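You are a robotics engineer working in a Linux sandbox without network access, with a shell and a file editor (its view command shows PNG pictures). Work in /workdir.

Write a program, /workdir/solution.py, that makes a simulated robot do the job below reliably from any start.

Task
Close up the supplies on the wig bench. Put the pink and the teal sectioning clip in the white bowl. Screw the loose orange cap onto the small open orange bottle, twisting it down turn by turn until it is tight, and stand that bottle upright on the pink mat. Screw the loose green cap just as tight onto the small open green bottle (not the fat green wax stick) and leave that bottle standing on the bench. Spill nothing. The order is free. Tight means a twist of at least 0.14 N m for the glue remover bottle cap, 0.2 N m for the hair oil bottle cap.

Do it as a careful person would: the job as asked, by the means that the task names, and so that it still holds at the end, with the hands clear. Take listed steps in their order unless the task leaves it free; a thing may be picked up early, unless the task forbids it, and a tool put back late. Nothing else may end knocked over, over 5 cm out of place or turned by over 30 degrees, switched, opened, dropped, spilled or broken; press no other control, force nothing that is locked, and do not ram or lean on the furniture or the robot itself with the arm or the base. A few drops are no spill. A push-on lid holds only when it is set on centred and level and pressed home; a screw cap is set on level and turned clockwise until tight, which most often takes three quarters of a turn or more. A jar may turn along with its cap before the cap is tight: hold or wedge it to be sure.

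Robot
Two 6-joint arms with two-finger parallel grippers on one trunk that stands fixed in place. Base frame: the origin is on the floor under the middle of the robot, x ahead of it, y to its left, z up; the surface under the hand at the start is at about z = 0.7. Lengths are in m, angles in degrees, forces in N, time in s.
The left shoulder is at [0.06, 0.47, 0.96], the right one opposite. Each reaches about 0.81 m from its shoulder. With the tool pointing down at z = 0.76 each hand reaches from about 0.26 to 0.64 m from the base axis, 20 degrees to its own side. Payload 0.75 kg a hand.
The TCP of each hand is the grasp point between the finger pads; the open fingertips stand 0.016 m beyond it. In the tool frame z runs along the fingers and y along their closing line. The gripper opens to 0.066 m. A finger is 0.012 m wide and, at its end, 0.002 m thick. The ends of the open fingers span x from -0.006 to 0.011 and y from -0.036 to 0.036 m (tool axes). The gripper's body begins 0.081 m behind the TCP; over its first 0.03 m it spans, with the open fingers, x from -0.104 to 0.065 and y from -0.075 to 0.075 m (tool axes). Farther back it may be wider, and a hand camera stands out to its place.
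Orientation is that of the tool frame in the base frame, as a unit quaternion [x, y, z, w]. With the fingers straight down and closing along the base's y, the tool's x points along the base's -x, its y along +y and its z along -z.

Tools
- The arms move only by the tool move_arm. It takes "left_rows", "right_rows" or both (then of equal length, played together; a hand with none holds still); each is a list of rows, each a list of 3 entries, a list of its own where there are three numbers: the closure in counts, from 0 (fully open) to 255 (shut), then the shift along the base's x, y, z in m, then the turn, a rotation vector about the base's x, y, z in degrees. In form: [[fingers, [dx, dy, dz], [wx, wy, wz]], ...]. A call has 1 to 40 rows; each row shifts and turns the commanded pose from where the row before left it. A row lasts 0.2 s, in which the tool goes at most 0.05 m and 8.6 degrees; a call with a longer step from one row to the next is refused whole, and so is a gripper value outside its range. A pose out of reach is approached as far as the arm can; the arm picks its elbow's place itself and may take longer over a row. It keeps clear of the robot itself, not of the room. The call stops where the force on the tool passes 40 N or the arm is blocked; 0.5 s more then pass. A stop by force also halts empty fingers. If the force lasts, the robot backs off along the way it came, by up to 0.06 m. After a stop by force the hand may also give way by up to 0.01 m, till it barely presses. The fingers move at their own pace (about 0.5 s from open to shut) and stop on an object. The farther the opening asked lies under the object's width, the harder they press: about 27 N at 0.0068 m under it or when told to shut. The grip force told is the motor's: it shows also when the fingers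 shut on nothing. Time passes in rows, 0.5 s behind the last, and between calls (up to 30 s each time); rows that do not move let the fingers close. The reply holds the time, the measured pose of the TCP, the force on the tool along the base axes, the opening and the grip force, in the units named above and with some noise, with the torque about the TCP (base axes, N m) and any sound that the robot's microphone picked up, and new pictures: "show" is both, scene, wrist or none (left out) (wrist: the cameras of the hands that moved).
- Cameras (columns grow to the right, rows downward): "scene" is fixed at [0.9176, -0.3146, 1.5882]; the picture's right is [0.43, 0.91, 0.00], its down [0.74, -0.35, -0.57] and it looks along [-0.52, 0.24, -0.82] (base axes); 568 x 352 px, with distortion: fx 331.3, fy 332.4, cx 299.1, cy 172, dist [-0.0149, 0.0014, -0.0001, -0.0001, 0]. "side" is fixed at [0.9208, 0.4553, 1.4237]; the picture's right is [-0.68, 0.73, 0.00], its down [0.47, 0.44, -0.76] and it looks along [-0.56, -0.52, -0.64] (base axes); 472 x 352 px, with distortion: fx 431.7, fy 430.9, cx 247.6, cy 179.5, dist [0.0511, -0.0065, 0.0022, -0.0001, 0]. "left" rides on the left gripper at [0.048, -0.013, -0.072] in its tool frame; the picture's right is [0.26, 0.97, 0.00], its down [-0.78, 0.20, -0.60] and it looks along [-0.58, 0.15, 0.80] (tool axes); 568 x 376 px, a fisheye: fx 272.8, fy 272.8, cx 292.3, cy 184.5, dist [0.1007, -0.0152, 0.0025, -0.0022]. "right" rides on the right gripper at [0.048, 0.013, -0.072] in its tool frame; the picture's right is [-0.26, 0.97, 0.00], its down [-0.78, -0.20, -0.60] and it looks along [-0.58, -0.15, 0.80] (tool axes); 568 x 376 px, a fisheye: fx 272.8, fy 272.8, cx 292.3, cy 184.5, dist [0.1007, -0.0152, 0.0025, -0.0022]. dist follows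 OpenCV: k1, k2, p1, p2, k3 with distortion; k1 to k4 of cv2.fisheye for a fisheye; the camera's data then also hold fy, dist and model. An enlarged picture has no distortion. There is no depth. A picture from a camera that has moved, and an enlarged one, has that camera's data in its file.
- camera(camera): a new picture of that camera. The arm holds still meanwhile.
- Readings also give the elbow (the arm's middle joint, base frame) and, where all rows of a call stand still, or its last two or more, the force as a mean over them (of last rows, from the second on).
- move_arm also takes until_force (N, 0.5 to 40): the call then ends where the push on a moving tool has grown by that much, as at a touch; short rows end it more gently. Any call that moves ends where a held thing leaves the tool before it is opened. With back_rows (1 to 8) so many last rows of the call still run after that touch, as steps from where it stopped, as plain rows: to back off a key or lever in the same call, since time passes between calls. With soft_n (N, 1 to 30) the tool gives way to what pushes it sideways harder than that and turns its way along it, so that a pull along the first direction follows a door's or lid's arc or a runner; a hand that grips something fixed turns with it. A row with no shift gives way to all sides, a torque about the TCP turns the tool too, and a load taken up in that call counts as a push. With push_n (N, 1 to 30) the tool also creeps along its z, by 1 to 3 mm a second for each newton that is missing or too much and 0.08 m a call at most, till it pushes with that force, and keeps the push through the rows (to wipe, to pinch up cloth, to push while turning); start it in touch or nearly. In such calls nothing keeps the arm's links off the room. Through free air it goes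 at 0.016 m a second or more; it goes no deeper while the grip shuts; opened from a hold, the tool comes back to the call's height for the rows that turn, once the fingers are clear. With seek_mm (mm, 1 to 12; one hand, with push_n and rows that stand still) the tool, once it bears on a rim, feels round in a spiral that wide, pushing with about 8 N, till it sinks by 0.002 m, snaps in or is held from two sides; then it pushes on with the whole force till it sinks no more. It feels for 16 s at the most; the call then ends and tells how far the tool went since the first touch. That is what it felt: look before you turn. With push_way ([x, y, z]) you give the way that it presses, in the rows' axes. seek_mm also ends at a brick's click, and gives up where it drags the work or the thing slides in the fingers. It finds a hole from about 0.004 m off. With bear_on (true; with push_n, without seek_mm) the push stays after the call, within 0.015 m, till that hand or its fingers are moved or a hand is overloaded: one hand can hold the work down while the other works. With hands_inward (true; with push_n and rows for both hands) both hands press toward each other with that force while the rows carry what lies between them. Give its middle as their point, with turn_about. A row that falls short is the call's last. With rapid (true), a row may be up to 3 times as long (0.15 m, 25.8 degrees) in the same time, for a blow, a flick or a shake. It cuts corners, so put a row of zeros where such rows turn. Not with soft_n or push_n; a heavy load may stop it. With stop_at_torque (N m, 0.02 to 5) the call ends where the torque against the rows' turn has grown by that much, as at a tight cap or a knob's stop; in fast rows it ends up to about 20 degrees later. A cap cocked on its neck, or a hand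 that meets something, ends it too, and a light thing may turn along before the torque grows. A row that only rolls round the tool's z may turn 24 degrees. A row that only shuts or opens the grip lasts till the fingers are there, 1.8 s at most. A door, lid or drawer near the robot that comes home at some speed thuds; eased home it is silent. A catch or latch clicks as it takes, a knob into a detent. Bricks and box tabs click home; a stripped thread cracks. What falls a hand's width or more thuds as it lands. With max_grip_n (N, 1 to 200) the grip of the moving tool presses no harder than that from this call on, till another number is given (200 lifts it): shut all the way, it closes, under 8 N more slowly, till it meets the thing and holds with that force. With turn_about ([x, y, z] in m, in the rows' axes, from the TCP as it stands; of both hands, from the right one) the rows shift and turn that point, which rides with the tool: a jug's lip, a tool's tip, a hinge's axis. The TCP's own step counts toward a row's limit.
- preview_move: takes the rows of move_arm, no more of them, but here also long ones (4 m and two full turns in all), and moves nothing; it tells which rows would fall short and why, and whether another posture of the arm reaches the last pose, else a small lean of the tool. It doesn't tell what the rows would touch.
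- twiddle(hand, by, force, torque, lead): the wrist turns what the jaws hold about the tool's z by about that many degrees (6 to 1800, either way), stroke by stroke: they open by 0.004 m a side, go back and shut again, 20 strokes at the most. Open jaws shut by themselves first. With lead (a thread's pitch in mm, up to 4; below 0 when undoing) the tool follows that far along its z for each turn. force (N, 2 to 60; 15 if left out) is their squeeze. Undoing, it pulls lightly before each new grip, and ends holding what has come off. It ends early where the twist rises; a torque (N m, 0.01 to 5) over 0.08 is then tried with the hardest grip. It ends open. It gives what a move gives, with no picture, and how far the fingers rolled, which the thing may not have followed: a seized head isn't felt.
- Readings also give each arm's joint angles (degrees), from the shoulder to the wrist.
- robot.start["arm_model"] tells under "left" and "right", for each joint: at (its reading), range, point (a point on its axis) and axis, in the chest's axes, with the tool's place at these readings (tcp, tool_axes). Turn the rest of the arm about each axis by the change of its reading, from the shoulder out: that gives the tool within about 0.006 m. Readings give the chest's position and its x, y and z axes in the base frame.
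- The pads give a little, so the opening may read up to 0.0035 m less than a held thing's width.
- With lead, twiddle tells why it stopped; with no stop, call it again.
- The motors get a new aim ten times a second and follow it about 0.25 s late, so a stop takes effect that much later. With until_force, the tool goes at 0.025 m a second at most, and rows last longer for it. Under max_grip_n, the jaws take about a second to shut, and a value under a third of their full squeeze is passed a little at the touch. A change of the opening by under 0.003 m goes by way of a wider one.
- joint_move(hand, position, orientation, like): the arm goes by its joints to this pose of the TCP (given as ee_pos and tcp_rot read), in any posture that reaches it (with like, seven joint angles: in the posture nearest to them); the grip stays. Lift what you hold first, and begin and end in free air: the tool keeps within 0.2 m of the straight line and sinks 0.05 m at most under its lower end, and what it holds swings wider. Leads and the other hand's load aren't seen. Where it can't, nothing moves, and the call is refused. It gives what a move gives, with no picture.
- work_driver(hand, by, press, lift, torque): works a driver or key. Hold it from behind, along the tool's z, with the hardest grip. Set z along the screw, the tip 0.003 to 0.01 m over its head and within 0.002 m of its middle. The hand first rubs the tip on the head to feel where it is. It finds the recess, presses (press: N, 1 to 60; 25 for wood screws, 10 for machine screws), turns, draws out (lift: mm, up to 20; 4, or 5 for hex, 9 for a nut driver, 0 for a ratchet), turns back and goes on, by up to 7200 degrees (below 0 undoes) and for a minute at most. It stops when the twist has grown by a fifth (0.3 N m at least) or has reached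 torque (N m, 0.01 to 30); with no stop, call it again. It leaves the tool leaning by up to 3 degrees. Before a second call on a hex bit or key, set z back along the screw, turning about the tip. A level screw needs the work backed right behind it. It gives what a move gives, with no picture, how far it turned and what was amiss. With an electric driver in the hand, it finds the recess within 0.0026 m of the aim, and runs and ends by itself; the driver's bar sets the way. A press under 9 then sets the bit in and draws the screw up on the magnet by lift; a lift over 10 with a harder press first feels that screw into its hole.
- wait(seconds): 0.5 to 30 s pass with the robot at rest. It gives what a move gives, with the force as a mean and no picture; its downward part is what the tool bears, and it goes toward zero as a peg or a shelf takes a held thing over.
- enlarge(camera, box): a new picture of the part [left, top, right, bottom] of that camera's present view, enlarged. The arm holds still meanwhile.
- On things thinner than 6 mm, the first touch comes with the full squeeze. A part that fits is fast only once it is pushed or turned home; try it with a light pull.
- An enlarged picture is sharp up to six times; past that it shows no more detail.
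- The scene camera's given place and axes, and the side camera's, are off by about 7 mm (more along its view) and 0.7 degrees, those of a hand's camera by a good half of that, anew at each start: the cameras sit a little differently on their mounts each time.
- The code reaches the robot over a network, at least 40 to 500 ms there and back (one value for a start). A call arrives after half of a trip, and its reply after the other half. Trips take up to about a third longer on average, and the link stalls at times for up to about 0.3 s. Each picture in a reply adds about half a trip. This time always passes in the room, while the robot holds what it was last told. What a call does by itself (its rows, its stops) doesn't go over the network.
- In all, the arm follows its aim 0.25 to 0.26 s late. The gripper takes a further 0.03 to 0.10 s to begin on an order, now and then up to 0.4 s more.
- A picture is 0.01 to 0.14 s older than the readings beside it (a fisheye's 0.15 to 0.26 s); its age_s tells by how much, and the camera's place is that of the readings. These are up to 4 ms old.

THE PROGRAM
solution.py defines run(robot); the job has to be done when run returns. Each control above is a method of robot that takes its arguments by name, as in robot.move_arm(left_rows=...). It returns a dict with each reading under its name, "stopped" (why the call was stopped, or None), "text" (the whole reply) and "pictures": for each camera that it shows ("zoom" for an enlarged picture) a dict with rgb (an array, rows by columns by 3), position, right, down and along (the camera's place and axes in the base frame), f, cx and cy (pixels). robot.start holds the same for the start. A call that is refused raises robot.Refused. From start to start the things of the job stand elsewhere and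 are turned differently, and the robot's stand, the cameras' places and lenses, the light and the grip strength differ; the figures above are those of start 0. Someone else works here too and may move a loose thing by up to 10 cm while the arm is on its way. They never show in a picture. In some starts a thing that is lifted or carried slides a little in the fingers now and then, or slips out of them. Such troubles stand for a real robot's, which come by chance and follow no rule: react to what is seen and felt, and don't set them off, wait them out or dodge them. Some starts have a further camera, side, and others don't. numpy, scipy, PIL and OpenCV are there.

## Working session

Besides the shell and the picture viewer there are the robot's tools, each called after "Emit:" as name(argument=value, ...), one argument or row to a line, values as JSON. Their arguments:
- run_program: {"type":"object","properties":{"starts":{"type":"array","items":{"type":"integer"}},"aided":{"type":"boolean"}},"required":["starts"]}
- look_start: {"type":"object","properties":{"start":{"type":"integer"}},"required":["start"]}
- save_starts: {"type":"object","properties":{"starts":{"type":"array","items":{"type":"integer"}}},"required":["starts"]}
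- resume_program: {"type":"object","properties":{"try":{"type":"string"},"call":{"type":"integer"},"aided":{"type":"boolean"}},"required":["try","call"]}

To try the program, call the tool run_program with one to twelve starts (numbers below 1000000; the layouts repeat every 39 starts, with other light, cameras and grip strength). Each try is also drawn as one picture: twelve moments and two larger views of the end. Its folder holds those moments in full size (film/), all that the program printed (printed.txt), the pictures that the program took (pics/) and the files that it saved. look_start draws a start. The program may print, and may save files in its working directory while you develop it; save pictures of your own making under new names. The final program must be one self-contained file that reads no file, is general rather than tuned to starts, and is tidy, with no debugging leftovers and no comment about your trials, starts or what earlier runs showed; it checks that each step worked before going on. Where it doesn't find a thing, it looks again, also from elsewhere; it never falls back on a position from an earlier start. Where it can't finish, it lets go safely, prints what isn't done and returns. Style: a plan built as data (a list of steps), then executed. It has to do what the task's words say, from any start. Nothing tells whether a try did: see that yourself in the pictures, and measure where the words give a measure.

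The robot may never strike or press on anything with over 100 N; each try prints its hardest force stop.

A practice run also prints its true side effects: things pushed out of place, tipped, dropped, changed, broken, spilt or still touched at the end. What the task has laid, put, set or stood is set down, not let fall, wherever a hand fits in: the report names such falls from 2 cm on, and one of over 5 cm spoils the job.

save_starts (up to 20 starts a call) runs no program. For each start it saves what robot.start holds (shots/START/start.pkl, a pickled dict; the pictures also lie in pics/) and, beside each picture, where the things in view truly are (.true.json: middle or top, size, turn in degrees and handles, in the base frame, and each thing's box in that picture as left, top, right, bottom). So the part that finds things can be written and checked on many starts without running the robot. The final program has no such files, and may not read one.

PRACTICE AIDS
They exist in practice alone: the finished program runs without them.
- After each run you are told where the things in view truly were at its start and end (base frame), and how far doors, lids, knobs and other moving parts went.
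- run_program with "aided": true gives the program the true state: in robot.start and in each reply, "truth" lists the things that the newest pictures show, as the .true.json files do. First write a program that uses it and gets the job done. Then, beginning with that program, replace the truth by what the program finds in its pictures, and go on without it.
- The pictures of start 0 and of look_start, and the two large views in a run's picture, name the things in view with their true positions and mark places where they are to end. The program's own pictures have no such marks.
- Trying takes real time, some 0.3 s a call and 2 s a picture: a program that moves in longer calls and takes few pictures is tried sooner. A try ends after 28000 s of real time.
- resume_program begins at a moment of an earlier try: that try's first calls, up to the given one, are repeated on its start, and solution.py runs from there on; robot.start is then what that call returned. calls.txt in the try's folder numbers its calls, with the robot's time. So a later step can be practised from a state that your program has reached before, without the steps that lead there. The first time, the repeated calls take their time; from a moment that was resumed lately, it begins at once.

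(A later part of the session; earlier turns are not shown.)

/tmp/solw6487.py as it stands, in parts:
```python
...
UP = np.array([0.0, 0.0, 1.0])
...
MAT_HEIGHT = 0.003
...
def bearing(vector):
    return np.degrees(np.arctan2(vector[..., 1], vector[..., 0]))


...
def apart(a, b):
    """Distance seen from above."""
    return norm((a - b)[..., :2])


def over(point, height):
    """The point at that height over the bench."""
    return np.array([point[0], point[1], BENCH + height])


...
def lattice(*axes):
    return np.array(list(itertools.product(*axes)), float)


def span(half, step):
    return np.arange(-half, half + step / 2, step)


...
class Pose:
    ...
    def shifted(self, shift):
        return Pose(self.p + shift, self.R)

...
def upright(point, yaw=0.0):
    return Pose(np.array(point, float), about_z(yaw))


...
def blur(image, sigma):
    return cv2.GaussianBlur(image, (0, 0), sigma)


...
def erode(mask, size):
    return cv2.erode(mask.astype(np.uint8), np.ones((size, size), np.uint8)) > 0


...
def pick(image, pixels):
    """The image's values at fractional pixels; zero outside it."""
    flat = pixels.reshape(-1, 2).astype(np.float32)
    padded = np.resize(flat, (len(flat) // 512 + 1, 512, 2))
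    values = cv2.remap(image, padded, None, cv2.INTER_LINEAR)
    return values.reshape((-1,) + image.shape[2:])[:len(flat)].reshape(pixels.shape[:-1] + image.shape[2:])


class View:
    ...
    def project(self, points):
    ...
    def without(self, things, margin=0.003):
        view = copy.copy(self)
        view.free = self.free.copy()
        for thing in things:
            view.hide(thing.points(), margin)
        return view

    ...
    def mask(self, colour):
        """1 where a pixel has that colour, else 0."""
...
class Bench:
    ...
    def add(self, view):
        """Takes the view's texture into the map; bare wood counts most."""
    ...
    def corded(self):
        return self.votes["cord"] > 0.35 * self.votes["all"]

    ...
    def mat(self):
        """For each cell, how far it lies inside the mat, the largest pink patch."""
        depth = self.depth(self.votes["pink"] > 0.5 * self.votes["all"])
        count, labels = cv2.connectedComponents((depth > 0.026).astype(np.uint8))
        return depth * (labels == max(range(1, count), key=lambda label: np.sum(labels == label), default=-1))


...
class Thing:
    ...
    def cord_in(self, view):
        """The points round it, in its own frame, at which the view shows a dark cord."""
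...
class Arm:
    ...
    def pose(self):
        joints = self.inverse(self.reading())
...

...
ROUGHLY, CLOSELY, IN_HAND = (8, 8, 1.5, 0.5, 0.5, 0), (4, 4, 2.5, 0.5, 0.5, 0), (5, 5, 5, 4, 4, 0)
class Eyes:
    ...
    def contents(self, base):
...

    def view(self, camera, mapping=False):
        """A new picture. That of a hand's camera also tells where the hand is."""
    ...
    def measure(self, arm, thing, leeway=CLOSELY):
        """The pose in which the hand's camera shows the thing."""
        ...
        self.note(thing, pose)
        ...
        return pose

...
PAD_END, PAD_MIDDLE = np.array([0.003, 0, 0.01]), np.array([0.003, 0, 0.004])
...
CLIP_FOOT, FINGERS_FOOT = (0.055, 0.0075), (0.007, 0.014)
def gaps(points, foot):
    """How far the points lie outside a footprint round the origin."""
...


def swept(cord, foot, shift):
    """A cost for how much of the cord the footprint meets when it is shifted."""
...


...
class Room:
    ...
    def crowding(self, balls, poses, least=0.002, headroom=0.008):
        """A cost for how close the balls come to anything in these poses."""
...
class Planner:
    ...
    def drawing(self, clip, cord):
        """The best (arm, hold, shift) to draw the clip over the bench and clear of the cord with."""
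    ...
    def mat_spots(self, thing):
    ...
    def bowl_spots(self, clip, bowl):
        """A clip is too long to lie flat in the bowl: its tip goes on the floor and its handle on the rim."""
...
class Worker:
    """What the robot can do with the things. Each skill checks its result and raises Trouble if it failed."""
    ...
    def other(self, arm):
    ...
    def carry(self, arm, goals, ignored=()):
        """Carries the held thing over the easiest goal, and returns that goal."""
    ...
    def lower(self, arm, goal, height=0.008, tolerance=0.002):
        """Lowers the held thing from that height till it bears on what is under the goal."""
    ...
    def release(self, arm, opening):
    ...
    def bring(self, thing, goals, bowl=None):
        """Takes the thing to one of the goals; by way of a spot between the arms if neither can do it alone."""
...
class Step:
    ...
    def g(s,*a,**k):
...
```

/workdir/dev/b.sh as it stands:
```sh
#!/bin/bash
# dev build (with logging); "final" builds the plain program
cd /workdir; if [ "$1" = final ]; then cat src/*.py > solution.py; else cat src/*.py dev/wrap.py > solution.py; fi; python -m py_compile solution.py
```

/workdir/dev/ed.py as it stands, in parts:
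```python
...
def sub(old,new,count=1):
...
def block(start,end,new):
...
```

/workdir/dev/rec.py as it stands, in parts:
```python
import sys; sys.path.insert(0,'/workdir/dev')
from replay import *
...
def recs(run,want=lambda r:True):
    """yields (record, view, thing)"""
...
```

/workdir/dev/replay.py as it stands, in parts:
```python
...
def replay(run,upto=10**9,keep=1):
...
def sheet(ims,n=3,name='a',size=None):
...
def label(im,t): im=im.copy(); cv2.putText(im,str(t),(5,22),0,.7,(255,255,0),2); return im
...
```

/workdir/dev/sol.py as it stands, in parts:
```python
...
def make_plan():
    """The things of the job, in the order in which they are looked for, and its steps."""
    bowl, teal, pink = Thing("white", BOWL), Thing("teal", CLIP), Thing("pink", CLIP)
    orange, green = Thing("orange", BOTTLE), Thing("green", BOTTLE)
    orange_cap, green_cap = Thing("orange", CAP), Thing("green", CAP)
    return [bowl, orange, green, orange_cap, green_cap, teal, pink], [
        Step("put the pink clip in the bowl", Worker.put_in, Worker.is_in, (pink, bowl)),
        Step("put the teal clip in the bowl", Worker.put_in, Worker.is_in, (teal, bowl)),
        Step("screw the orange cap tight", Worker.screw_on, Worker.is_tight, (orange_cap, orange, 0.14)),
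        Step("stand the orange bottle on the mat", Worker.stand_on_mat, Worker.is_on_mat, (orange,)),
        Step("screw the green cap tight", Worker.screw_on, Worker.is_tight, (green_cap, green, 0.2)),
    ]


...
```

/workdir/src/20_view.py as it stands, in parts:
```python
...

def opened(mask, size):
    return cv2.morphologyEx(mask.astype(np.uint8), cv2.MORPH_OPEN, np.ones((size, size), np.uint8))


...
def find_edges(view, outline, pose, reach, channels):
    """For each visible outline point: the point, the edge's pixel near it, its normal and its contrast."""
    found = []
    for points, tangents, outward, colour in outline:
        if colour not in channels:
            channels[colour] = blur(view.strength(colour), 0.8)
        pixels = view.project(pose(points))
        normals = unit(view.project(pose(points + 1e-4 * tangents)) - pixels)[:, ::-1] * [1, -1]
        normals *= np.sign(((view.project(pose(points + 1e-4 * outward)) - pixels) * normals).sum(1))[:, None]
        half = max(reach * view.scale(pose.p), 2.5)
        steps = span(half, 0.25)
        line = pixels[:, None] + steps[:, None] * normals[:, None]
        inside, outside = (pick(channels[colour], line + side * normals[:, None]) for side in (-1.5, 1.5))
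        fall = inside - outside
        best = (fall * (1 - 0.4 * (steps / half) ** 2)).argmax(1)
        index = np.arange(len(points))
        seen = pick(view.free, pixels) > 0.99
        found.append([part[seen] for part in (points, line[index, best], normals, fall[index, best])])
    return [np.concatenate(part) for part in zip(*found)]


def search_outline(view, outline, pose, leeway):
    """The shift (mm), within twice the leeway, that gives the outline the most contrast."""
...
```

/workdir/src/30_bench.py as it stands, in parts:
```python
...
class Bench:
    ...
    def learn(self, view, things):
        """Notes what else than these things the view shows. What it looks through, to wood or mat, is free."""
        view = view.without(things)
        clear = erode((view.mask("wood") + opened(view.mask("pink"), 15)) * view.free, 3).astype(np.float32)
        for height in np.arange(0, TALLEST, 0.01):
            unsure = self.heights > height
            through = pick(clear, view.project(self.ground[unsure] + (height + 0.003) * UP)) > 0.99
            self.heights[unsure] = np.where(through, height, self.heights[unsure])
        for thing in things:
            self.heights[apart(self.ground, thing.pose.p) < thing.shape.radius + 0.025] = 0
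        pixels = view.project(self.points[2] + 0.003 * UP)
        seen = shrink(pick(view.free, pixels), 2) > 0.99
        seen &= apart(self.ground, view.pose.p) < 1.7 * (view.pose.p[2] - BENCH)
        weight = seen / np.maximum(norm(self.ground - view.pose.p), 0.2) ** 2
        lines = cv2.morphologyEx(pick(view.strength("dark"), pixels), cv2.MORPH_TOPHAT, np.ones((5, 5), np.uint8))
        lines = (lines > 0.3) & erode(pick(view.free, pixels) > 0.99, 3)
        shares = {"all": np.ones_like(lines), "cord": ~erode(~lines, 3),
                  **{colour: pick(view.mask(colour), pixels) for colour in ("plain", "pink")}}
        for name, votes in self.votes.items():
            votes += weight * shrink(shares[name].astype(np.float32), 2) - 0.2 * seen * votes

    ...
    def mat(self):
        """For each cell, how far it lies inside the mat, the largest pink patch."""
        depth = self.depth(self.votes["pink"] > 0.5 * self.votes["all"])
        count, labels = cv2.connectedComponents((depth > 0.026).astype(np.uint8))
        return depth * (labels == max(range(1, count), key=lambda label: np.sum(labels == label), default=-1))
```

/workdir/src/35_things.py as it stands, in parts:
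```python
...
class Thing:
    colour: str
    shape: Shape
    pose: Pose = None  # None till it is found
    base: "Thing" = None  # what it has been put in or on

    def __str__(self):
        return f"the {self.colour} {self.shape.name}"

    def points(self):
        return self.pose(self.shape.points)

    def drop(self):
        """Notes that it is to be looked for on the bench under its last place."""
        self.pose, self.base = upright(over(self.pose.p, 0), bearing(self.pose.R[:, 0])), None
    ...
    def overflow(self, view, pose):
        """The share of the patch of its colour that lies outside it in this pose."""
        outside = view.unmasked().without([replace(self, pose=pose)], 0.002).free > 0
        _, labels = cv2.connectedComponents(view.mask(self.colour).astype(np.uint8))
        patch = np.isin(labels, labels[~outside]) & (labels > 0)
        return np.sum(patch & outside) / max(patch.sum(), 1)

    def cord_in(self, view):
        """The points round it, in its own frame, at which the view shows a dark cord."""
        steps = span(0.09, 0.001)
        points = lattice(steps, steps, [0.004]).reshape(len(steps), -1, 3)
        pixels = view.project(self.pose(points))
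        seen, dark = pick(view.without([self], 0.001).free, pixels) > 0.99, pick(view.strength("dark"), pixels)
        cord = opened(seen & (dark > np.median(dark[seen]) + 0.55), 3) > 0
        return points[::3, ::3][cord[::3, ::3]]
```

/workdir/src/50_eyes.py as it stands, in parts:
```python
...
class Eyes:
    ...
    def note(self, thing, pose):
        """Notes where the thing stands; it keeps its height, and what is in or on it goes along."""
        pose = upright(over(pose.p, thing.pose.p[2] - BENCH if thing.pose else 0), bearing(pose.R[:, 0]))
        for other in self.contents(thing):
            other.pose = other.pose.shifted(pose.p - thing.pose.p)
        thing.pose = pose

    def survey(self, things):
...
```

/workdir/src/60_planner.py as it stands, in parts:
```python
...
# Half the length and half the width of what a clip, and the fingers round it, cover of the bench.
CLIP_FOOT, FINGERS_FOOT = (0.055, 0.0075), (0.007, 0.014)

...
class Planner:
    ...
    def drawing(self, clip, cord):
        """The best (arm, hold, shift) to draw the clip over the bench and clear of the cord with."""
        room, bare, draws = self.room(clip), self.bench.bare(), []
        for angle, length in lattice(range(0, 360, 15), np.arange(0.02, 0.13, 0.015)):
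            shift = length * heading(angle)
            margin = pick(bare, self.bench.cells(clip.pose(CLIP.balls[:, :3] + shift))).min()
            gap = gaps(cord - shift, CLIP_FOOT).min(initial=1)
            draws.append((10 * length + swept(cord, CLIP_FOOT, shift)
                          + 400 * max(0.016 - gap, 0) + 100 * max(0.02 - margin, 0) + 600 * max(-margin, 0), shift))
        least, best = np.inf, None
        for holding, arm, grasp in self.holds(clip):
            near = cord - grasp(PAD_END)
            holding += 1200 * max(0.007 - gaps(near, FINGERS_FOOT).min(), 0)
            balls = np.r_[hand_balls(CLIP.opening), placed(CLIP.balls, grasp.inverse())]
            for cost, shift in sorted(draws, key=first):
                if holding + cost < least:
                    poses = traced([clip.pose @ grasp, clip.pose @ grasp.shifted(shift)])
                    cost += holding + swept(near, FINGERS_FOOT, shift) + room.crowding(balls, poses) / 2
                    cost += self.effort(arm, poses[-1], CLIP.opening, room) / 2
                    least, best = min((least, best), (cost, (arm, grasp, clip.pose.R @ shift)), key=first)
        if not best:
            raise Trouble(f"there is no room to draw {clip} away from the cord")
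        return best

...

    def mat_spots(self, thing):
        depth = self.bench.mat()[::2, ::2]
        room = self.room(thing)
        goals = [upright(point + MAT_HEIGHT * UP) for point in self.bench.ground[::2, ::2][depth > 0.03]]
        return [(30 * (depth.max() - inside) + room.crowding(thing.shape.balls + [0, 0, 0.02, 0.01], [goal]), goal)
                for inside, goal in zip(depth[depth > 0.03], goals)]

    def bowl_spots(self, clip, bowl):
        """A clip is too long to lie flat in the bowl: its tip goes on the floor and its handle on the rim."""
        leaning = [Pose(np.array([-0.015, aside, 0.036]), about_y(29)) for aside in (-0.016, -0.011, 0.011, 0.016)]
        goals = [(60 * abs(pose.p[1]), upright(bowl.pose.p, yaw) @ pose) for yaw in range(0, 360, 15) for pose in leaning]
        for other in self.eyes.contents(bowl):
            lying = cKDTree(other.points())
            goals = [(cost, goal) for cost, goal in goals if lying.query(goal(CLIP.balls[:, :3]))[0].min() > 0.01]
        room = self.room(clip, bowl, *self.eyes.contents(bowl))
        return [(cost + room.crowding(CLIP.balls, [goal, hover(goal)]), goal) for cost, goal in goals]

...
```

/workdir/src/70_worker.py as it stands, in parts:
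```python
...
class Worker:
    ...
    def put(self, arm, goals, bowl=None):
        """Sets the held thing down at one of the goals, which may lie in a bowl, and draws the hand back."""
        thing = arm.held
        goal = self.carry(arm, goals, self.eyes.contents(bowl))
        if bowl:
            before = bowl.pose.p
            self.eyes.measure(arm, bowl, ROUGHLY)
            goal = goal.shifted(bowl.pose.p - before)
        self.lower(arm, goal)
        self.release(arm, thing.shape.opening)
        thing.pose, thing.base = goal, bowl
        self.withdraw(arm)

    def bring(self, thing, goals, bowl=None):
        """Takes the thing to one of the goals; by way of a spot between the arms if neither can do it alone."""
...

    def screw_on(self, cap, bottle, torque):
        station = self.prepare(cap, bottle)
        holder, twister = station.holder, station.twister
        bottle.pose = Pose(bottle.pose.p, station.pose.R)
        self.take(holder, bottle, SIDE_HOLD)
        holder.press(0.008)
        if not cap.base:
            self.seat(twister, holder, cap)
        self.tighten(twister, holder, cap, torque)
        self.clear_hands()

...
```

View /workdir/view/a.png

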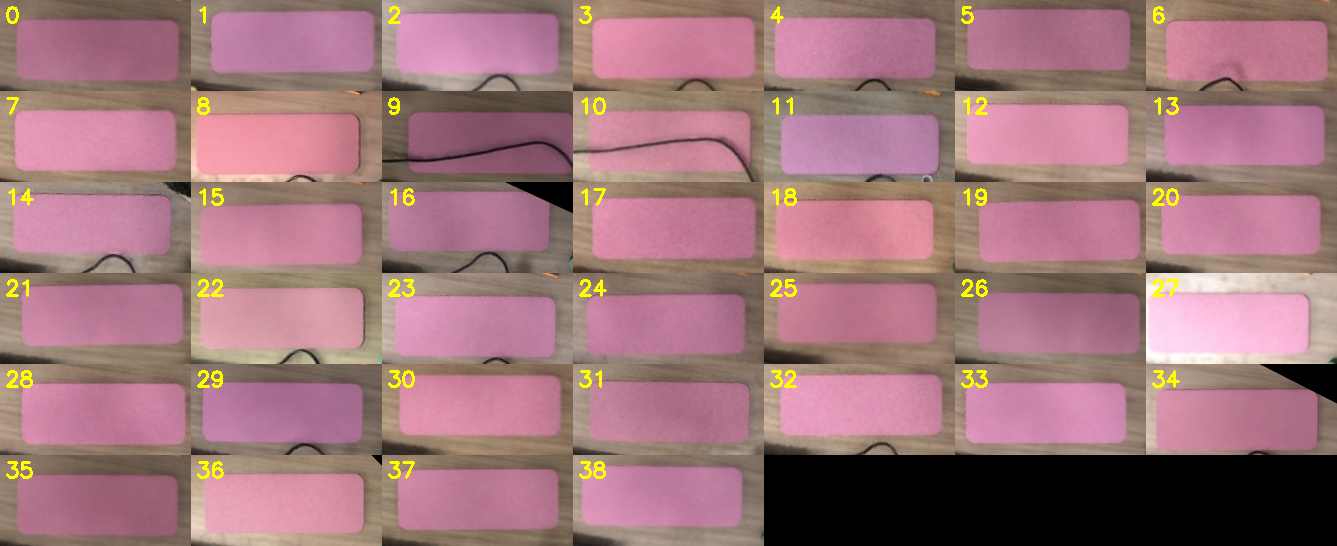

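```bash
cd /workdir && grep -hE "lower " runs/02[3-7]*/trace.txt | sed 's/  */ /g; s/-> None//' | cut -c1-150
```

```text
64 lower left (0.2666 -0.0595 0.7360 y-135 t29)  at (0.2652 -0.0569 0.7328 y-135 t29) F[ 10.2 -26.3 -6.7] true [0.254, -0.074, 0.741] yNone tNone 
96 lower right (0.2626 -0.0941 0.7360 y60 t29)  at (0.2628 -0.0933 0.7333 y60 t29) F[ 7.3 14.9 8.6] true [0.261, -0.099, 0.742] yNone tNone 
126 lower left (0.4482 0.0983 0.7000 y-44 t0)  at (0.4517 0.0950 0.7025 y-44 t1) F[ 7.7 -7.7 7.1] true [0.442, 0.082, 0.746] y-74.0 t0 
320 lower right (0.6402 -0.0938 0.7030 y48 t0)  at (0.6421 -0.0914 0.7053 y48 t1) F[1.9 1.2 6.8] true [0.634, -0.099, 0.749] y-64.0 t0 
357 lower left (0.4602 0.0623 0.7000 y-46 t0)  at (0.4616 0.0595 0.7021 y-46 t0) F[ 5.2 -5.9 8.5] true [0.453, 0.047, 0.747] y-62.0 t1 
56 lower left (0.2744 -0.0274 0.7360 y105 t29)  at (0.2729 -0.0265 0.7331 y105 t29) F[ 4.9 -9.2 -8.4] true [0.269, -0.015, 0.745] yNone tNone 
93 lower right (0.2472 -0.0091 0.7360 y-60 t29)  at (0.2476 -0.0081 0.7365 y-60 t29) F[-3.9 -5.9 9.1] true [0.245, -0.007, 0.748] yNone tNone 
127 lower left (0.3462 0.1162 0.7000 y-51 t0)  at (0.3477 0.1147 0.6982 y-51 t0) F[-3. 5.4 4.9] true [0.339, 0.123, 0.749] y126.0 t3 
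155 lower left (0.4482 0.0262 0.7000 y-49 t0)  at (0.4506 0.0232 0.7001 y-49 t1) F[ 8.6 -10.5 5.5] true [0.445, 0.028, 0.746] y159.0 t0 
360 lower right (0.6283 -0.1898 0.7030 y26 t0)  at (0.6313 -0.1870 0.7019 y26 t1) F[-29.8 -13.8 4.8] true [0.623, -0.184, 0.749] y130.0 t0 
390 lower left (0.4602 0.0382 0.7000 y-47 t0)  at (0.4609 0.0362 0.6997 y-47 t0) F[-14.3 15.1 5.7] true [0.455, 0.041, 0.747] y130.0 t1 
56 lower right (0.3031 -0.3251 0.7360 y-105 t29)  at (0.3027 -0.3252 0.7328 y-105 t29) F[-7.7 -4.3 4.3] true [0.313, -0.335, 0.742] yNone tNone 
91 lower right (0.2678 -0.3461 0.7360 y60 t29)  at (0.2697 -0.3445 0.7360 y60 t29) F[11. 8.3 14.6] true [0.287, -0.337, 0.743] yNone tNone 
119 lower right (0.4362 -0.0457 0.7000 y48 t0)  at (0.4391 -0.0422 0.7018 y48 t1) F[5.3 6.7 8. ] true [0.457, -0.042, 0.746] y-159.0 t0 
258 lower right (0.6643 -0.5137 0.7030 y-4 t0)  at (0.6663 -0.5157 0.7044 y-4 t1) F[-30.9 0.9 7.7] true [0.68, -0.515, 0.749] y149.0 t1 
286 lower right (0.4242 -0.0577 0.7000 y49 t0)  at (0.4281 -0.0538 0.7015 y49 t1) F[15.5 15.8 7.2] true [0.445, -0.054, 0.746] y-21.0 t0 
66 lower left (0.2639 0.0608 0.7360 y-60 t29)  at (0.2645 0.0601 0.7352 y-60 t29) F[ 7.7 -14.8 -6.5] true [0.269, 0.068, 0.741] yNone tNone 
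98 lower left (0.2817 0.0360 0.7360 y60 t29)  at (0.2833 0.0300 0.7390 y59 t30) F[ 6.7 -10.2 12.6] true [0.286, 0.048, 0.746] yNone tNone 
164 lower left (0.3998 0.1320 0.7360 y-60 t29)  at (0.4012 0.1280 0.7392 y-60 t28) F[-5.2 2.7 15. ] true [0.407, 0.133, 0.751] yNone tNone 
193 lower left (0.4122 -0.0098 0.7000 y-54 t0)  at (0.4133 -0.0107 0.6994 y-53 t0) F[-13.7 17.7 4.3] true [0.415, -0.002, 0.747] y128.0 t1 
311 lower left (0.2923 0.0443 0.7000 y-106 t0)  at (0.2923 0.0431 0.6992 y-107 t0) F[-2.6 2.7 10.7] true [0.295, 0.054, 0.708] y-107.0 t0 
570 lower left (0.6402 0.2422 0.7030 y-21 t0)  at (0.6406 0.2422 0.7003 y-21 t0) F[-1. -0.3 7. ] true [0.645, 0.248, 0.749] y158.0 t1 
599 lower left (0.3522 -0.0457 0.7000 y-60 t0)  at (0.3527 -0.0464 0.6978 y-60 t0) F[ 10.8 -22.6 -7.3] true [0.354, -0.036, 0.747] y-167.0 t0 
55 lower left (0.3287 0.0367 0.7360 y-120 t29)  at (0.3297 0.0356 0.7366 y-120 t29) F[ 3.4 -11.4 9.2] true [0.324, 0.024, 0.741] yNone tNone 
88 lower right (0.3512 0.0220 0.7360 y-120 t29)  at (0.3527 0.0229 0.7350 y-120 t29) F[2.9 2.9 5.4] true [0.339, 0.015, 0.742] yNone tNone 
119 lower left (0.2682 -0.0697 0.7000 y-129 t0)  at (0.2691 -0.0724 0.7029 y-129 t1) F[ 3.4 -7.2 -4.3] true [0.262, -0.078, 0.747] y-81.0 t1 
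350 lower right (0.5922 -0.2377 0.7030 y24 t0)  at (0.5949 -0.2365 0.7099 y24 t1) F[ 2.3 2.4 11.6] true [0.588, -0.242, 0.754] y-111.0 t1 
655 lower left (0.2803 -0.0697 0.7000 y-113 t0)  at (0.2797 -0.0705 0.6978 y-113 t0) F[-11.1 21. 3.9] true [0.275, -0.074, 0.747] y34.0 t1 
56 lower left (0.3236 0.0223 0.7360 y0 t29)  at (0.3214 0.0259 0.7334 y0 t29) F[ 9.1 -11.7 -9.3] true [0.309, 0.022, 0.743] yNone tNone 
89 lower right (0.3199 0.0043 0.7360 y0 t29)  at (0.3192 0.0030 0.7337 y0 t29) F[-14.5 -20.9 5.3] true [0.298, -0.003, 0.749] yNone tNone 
120 lower left (0.2682 -0.0697 0.7000 y-129 t0)  at (0.2683 -0.0728 0.7003 y-129 t0) F[-9.9 27.9 4.2] true [0.253, -0.077, 0.747] y76.0 t2 
364 lower right (0.6283 -0.2137 0.7030 y24 t0)  at (0.6287 -0.2133 0.6999 y24 t0) F[ 4.5 2.4 -9.5] true [0.61, -0.218, 0.752] y50.0 t2 
396 lower left (0.2682 -0.0697 0.7000 y-129 t0)  at (0.2692 -0.0702 0.6973 y-129 t0) F[-8.4 18.2 5.5] true [0.256, -0.071, 0.749] y-54.0 t2 
```

```bash
cd /workdir && cat > /tmp/e3.py <<'E'
import sys; sys.path.insert(0,'/workdir/dev')
from ed import *
block("    def mat_spots(self","    def bowl_spots(self",'''    def mat_spots(self, thing):
        """Goals on the mat, cheaper the farther they are from its edge and from a cord."""
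        depth, room = np.minimum(self.bench.mat(), self.bench.depth(~self.bench.corded())), self.room(thing)
        spots = list(zip(depth[depth > 0.026], map(upright, self.bench.ground[depth > 0.026] + MAT_HEIGHT * UP)))
        return [(2000 * max(0.056 - inside, 0) ** 2 + room.crowding(thing.shape.balls + [0, 0, 0.02, 0.01], [goal]), goal)
                for inside, goal in spots[::len(spots) // 150 + 1]]

''')
block('''        thing = arm.held
        goal = self.carry(arm, goals, self.eyes.contents(bowl))''',"        self.release(arm, thing.shape.opening)\n        thing.pose, thing.base",'''        thing = arm.held
        for _ in range(3):
            goal = self.carry(arm, goals, self.eyes.contents(bowl))
            if bowl:
                before = bowl.pose.p
                self.eyes.measure(arm, bowl, ROUGHLY)
                goal = goal.shifted(bowl.pose.p - before)
            self.lower(arm, goal)
            if bowl or thing.pose.p[2] < goal.p[2] + 0.0055:
                break
            goals = [(cost, pose) for cost, pose in goals if apart(pose.p, goal.p) > 0.03] or goals
''')
sub('''    base: "Thing" = None  # what it has been put in or on
''','''    base: "Thing" = None  # what it has been put in or on
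    home: Pose = None  # where it was first seen
''')
sub('''            other.pose = other.pose.shifted(pose.p - thing.pose.p)
        thing.pose = pose
''','''            other.pose = other.pose.shifted(pose.p - thing.pose.p)
        thing.pose, thing.home = pose, thing.home or pose
''')
sub('''    def screw_on(self, cap, bottle, torque):
''','''    def put_back(self, bottle):
        self.bring(bottle, self.planner.spots(replace(bottle, pose=bottle.home), 0.03))

    def is_near_home(self, bottle):
        return apart(bottle.pose.p, bottle.home.p) < 0.2

    def screw_on(self, cap, bottle, torque):
''')
sub('''(green_cap, green, 0.2)),
''','''(green_cap, green, 0.2)),
        Step("leave the green bottle standing near its place", Worker.put_back, Worker.is_near_home, (green,)),
''')
E
python /tmp/e3.py; dev/b.sh; cat > /tmp/t3.py <<'E'
import sys; sys.path.insert(0,'/workdir/dev')
from rec import *
ims=[]
for run in '026_start1 026_start12 027_start43 027_start46 027_start49 027_start64'.split():
    for r,v,t in recs(run,lambda r:r['shape']=='clip' and r['leeway'][0]==8 and r['vp'][0][2]<.98):
        t.pose=Pose(*r['r'][:2]); c=t.cord_in(v); im=v.rgb.copy()
        for u in v.project(t.pose(c)): cv2.circle(im,tuple(np.round(u).astype(int)),2,(255,0,0),-1)
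        ims.append(label(im,'%s %.3f'%(run[9:],gaps(c,CLIP_FOOT).min(initial=1))))
sheet(ims,5,size=290)
E
python /tmp/t3.py
```

```text
(no output)
```

View /workdir/view/a.png

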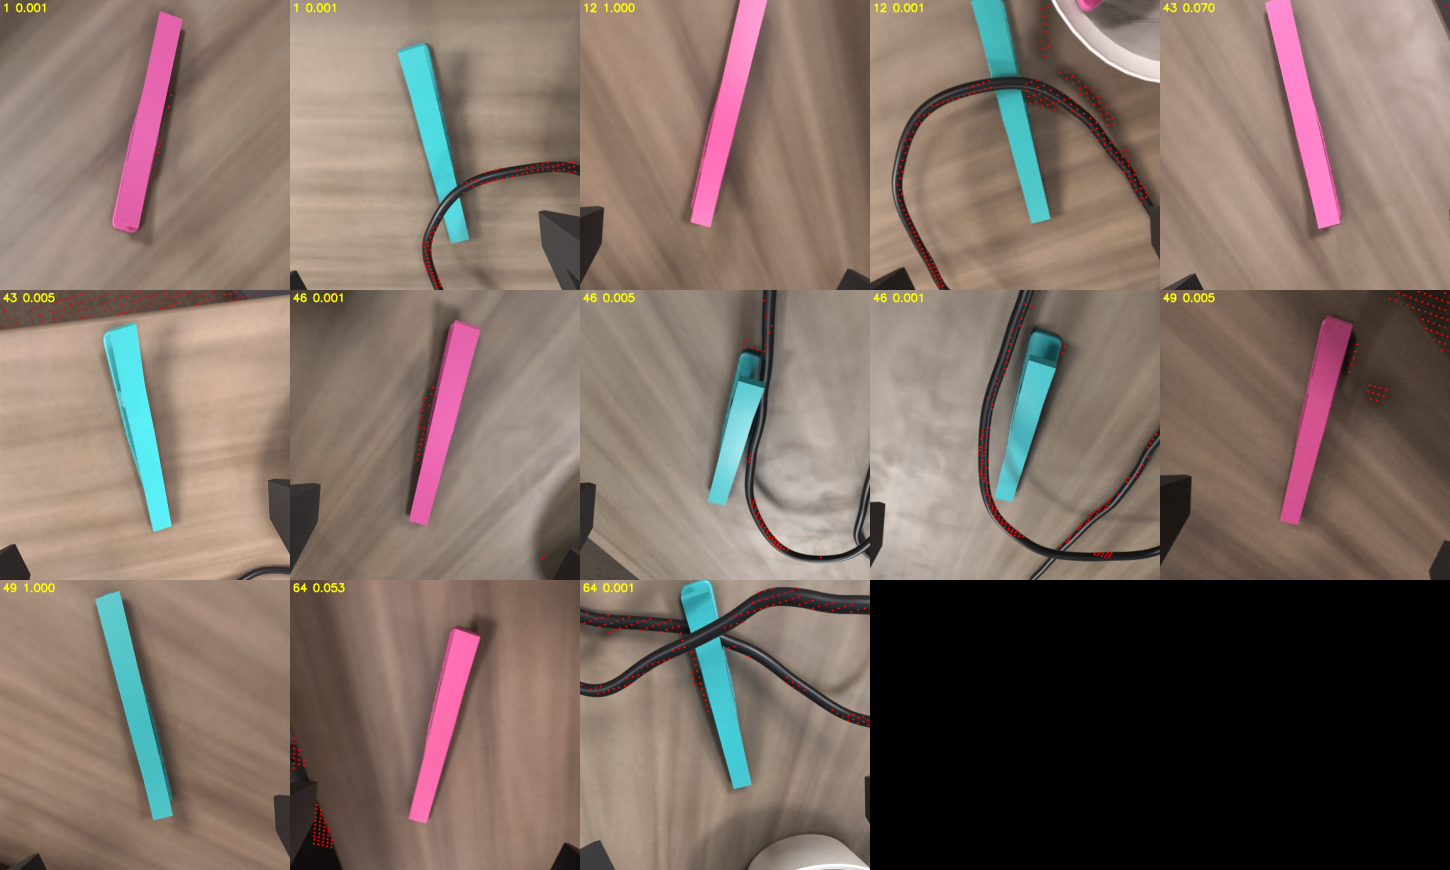

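```bash
cd /workdir && cat > /tmp/e4.py <<'E'
import sys; sys.path.insert(0,'/workdir/dev')
from ed import *
block("    def cord_in(self",None,'''    def cord_in(self, view):
        """The points round it, in its own frame, at which the view shows a cord: dark, grey and long."""
        steps = span(0.09, 0.001)
        points = lattice(steps, steps, [0.004]).reshape(len(steps), -1, 3)
        pixels = view.project(self.pose(points))
        seen = pick(view.without([self], 0.001).free, pixels) > 0.99
        levels = np.log(pick(blur(view.rgb.astype(np.float32), 1.5), pixels) + 3)
        red, green, blue = np.moveaxis(levels - np.median(levels[seen], 0), -1, 0)
        cord = opened(erode(~erode(~(seen & (green < -0.45) & (red - blue < -0.12)), 4), 4), 3)
        labels = cv2.connectedComponents((~erode(cord == 0, 5)).astype(np.uint8))[1] * cord
        cord = np.isin(labels, labels[gaps(points, CLIP_FOOT) > 0.02]) & (labels > 0)
        return points[::3, ::3][cord[::3, ::3]]


''')
sub('''def opened(mask, size):
    return cv2.morphologyEx(mask.astype(np.uint8), cv2.MORPH_OPEN, np.ones((size, size), np.uint8))
''','''def dilate(mask, size):
    return ~erode(mask == 0, size)


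def opened(mask, size):
    return cv2.morphologyEx(mask.astype(np.uint8), cv2.MORPH_OPEN, np.ones((size, size), np.uint8))


def patches(mask):
    """Numbers the connected patches of a mask from 1 on."""
    return cv2.connectedComponents(mask.astype(np.uint8))[1]
''')
sub("opened(erode(~erode(~(seen & (green < -0.45) & (red - blue < -0.12)), 4), 4), 3)","opened(erode(dilate(seen & (green < -0.45) & (red - blue < -0.12), 5), 5), 3)")
sub("cv2.connectedComponents((~erode(cord == 0, 5)).astype(np.uint8))[1] * cord","patches(dilate(cord, 5)) * cord")
sub('"cord": ~erode(~lines, 3)','"cord": dilate(lines, 3)')
sub("_, labels = cv2.connectedComponents(view.mask(self.colour).astype(np.uint8))","labels = patches(view.mask(self.colour))")
sub('''        count, labels = cv2.connectedComponents((depth > 0.026).astype(np.uint8))
        return depth * (labels == max(range(1, count), key=lambda label: np.sum(labels == label), default=-1))''','''        labels = patches(depth > 0.026)
        return depth * (labels == 1 + np.bincount(labels.ravel(), minlength=2)[1:].argmax())''')
E
python /tmp/e4.py; python /tmp/t3.py
```

```text
(no output)
```

View /workdir/view/a.png

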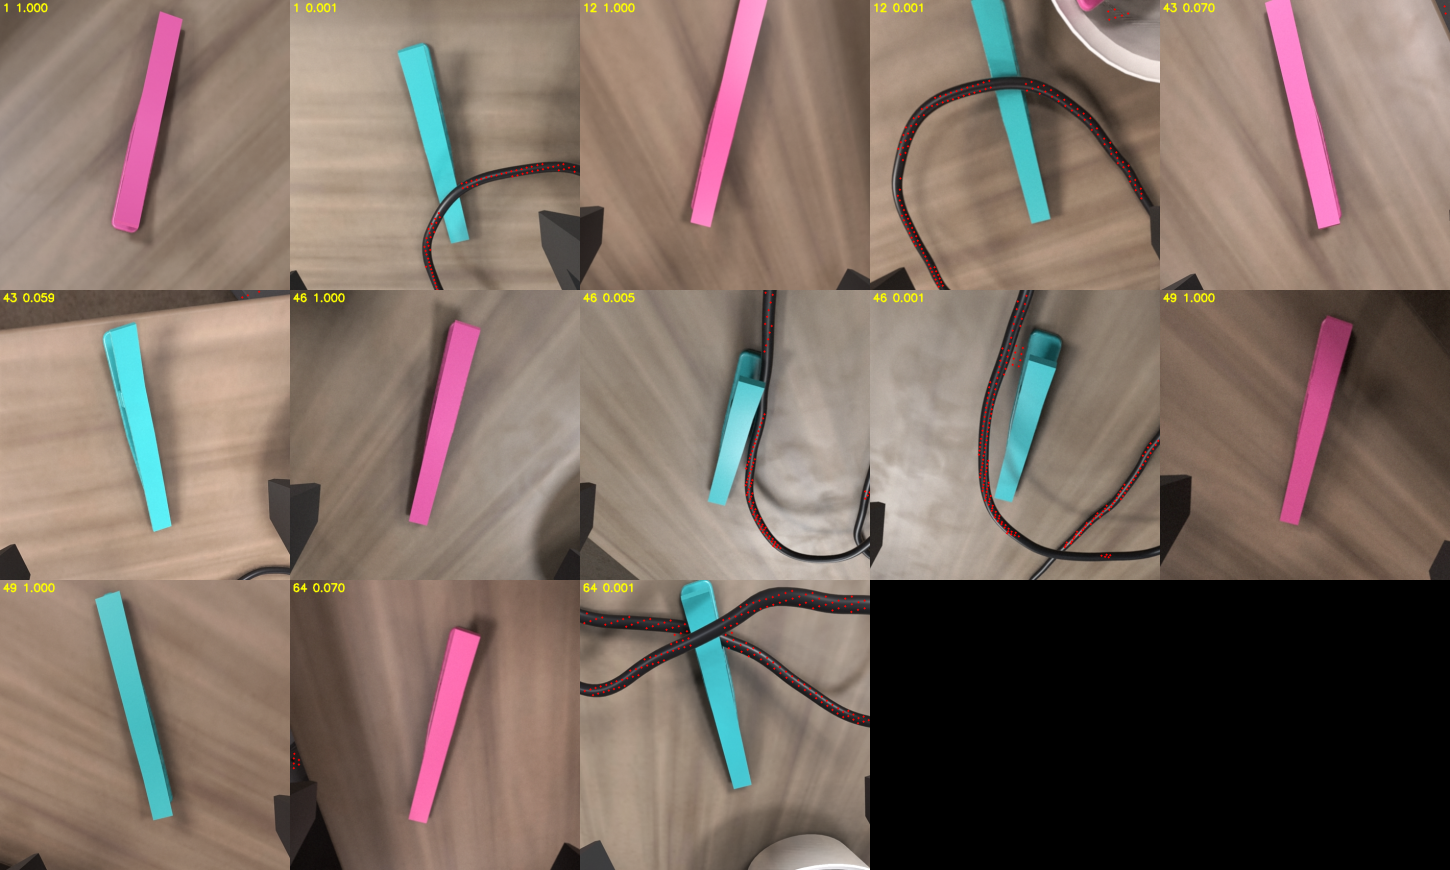

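```bash
cd /workdir && cat > /tmp/e5.py <<'E'
import sys; sys.path.insert(0,'/workdir/dev')
from ed import *
block("        seen = pick(view.without([self], 0.001).free","        labels = patches(dilate(cord",'''        seen = pick(view.free, pixels) > 0.99
        levels = np.log(pick(blur(view.rgb.astype(np.float32), 1.5), pixels) + 3)
        red, green, blue = np.moveaxis(levels - np.median(levels[seen], 0), -1, 0)
        grey = (np.abs(blue - red - 0.36) < 0.24) & (np.abs(red + blue - 2 * green) < 0.2)
        cord = opened(erode(dilate(opened(seen & grey & (green < -0.45), 2), 5), 5), 3)
''')
E
python /tmp/e5.py; sed -i 's/^sheet.*/sheet([ims[i] for i in (0,1,3,5,7,8,12,6)],4,size=330); print(len(ims))/' /tmp/t3.py; python /tmp/t3.py
```

```text
13
```

View /workdir/view/a.png

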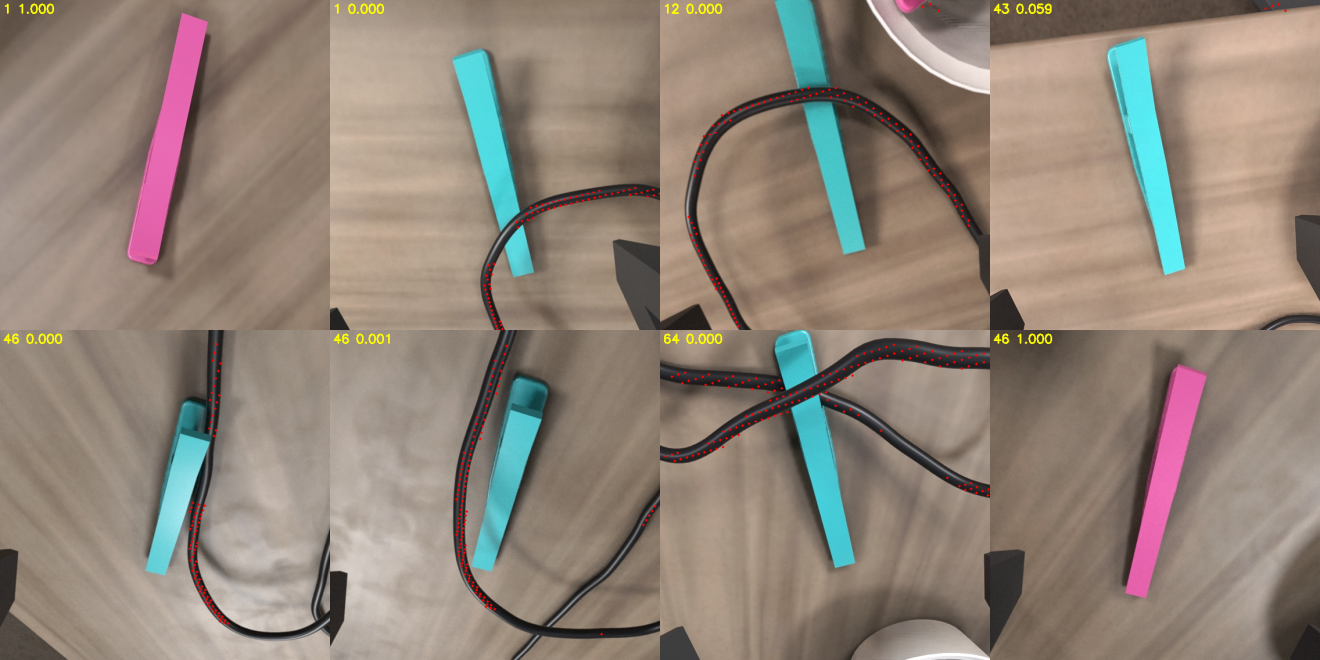

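```bash
cd /workdir && cat > /tmp/e5.py <<'E'
import sys; sys.path.insert(0,'/workdir/dev')
from ed import *
block("        grey = (np.abs(blue - red","        labels = patches(dilate(cord",'''        grey = (blue - red > 0.3 + 0.4 * green) & (blue - red < 0.6) & (np.abs(red + blue - 2 * green) < 0.25)
        cord = opened(erode(dilate(seen & grey & (green < -0.42), 5), 5), 3)
''')
E
python /tmp/e5.py; sed -i 's/^sheet.*/sheet(ims,5,size=260)/' /tmp/t3.py; python /tmp/t3.py
```

```text
(no output)
```

View /workdir/view/a.png

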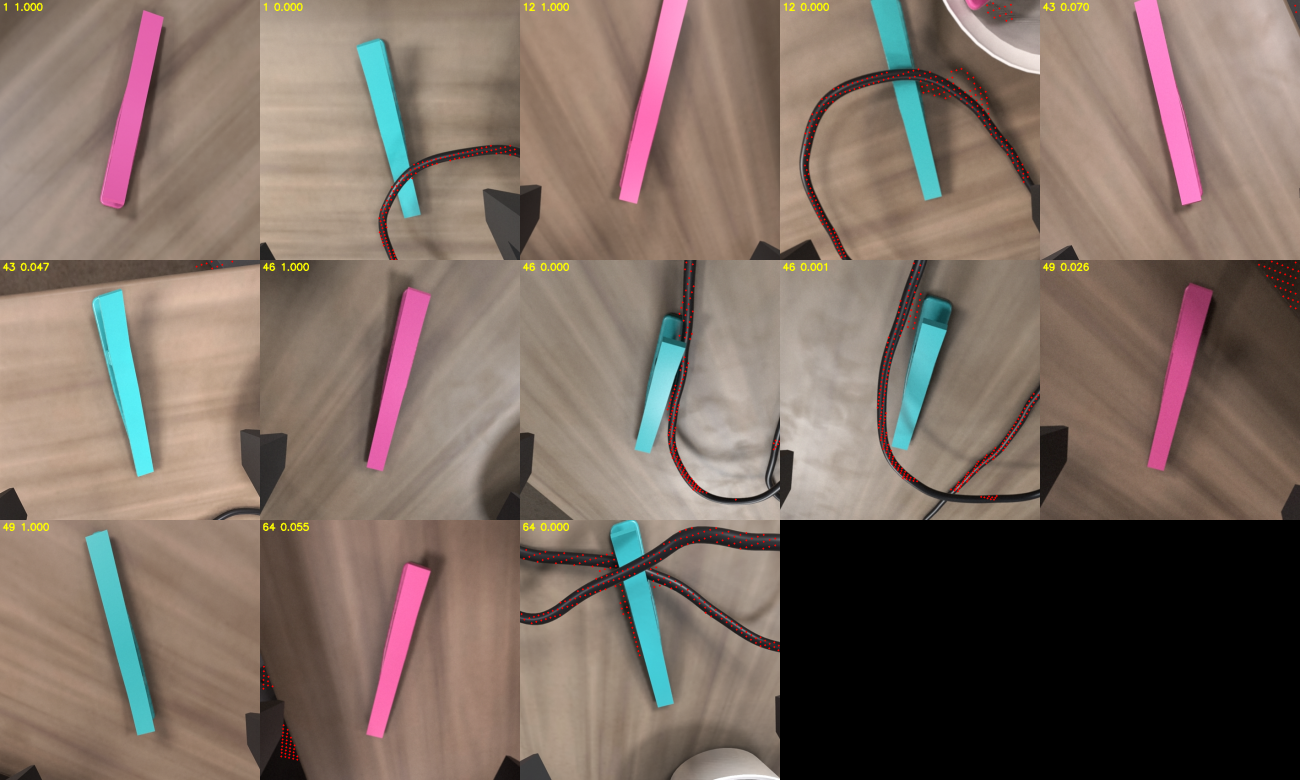

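```bash
cd /workdir && sed -i 's/blue - red > 0.3 + 0.4 \* green/blue - red > 0.25 + 0.25 * green/' src/35_things.py && cat > /tmp/t4.py <<'E'
import sys,time; sys.path.insert(0,'/workdir/dev')
from rec import *
ims=[]
for run in '026_start1 026_start12 027_start46 027_start64'.split():
    O=replay(run,45,0); W=O['Worker']; clip=W.things[5]
    r,v,t=next(recs(run,lambda r:r['colour']=='teal' and r['leeway'][0]==8 and r['vp'][0][2]<.98))
    clip.pose=Pose(*r['r'][:2]); c=clip.cord_in(v); im=v.rgb.copy(); clip.pose=upright(over(clip.pose.p,0),bearing(clip.pose.R[:,0]))
    t0=time.time()
    try: arm,g,sh=W.planner.drawing(clip,c)
    except Trouble as e: print(run,e); continue
    print(run,arm.side,g(PAD_END),sh@clip.pose.R,'%.1fs'%(time.time()-t0))
    for u in v.project(clip.pose(c)): cv2.circle(im,tuple(np.round(u).astype(int)),2,(255,0,0),-1)
    a=clip.pose(g(PAD_END)); cv2.arrowedLine(im,tuple(v.project(a).astype(int)),tuple(v.project(a+sh).astype(int)),(255,255,0),4)
    cv2.polylines(im,[cv2.convexHull(v.project(clip.points()+sh).astype(np.int32))],True,(0,0,255),2)
    ims.append(im)
sheet(ims,4,size=340)
E
python /tmp/t4.py
```

```text
026_start1 right [-0.012  0.     0.009] [-0.048 -0.013  0.   ] 0.4s
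diverged at 39 move_arm enlarge
026_start12 right [-0.028  0.     0.009] [-0.065  0.     0.   ] 0.5s
027_start46 left [-0.028  0.     0.009] [ 0.009 -0.034  0.   ] 0.5s
diverged at 38 move_arm enlarge
027_start64 right [0.02  0.    0.008] [ 0.056 -0.033  0.   ] 3.5s
```

View /workdir/view/a.png

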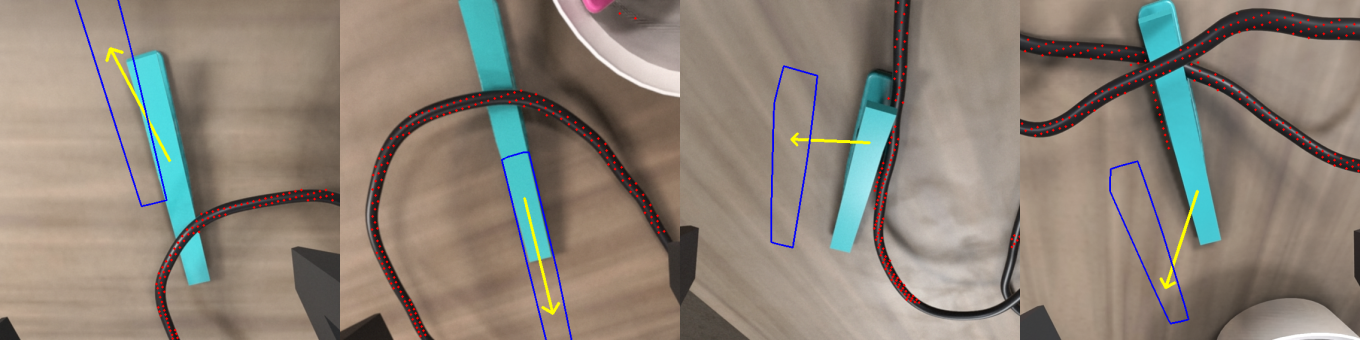

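```bash
cd /workdir && cat > /tmp/e5.py <<'E'
import sys; sys.path.insert(0,'/workdir/dev')
from ed import *
sub("(0.055, 0.0075), (0.007, 0.014)","(0.055, 0.0075), (0.008, 0.009)")
sub("1200 * max(0.007 - gaps(near, FINGERS_FOOT).min(), 0)","900 * max(0.012 - gaps(near, FINGERS_FOOT).min(), 0)")
sub("swept(near, FINGERS_FOOT, shift)","2 * swept(near, np.add(FINGERS_FOOT, 0.005), shift)")
E
python /tmp/e5.py; python /tmp/t4.py; dev/b.sh
```

```text
026_start1 right [-0.012  0.     0.009] [-0.048 -0.013  0.   ] 0.5s
diverged at 39 move_arm enlarge
026_start12 right [-0.028  0.     0.009] [-0.065  0.     0.   ] 0.6s
027_start46 right [0.036 0.    0.01 ] [-0.    -0.035  0.   ] 2.8s
diverged at 38 move_arm enlarge
027_start64 right [0.02  0.    0.008] [ 0.056 -0.033  0.   ] 3.1s
```

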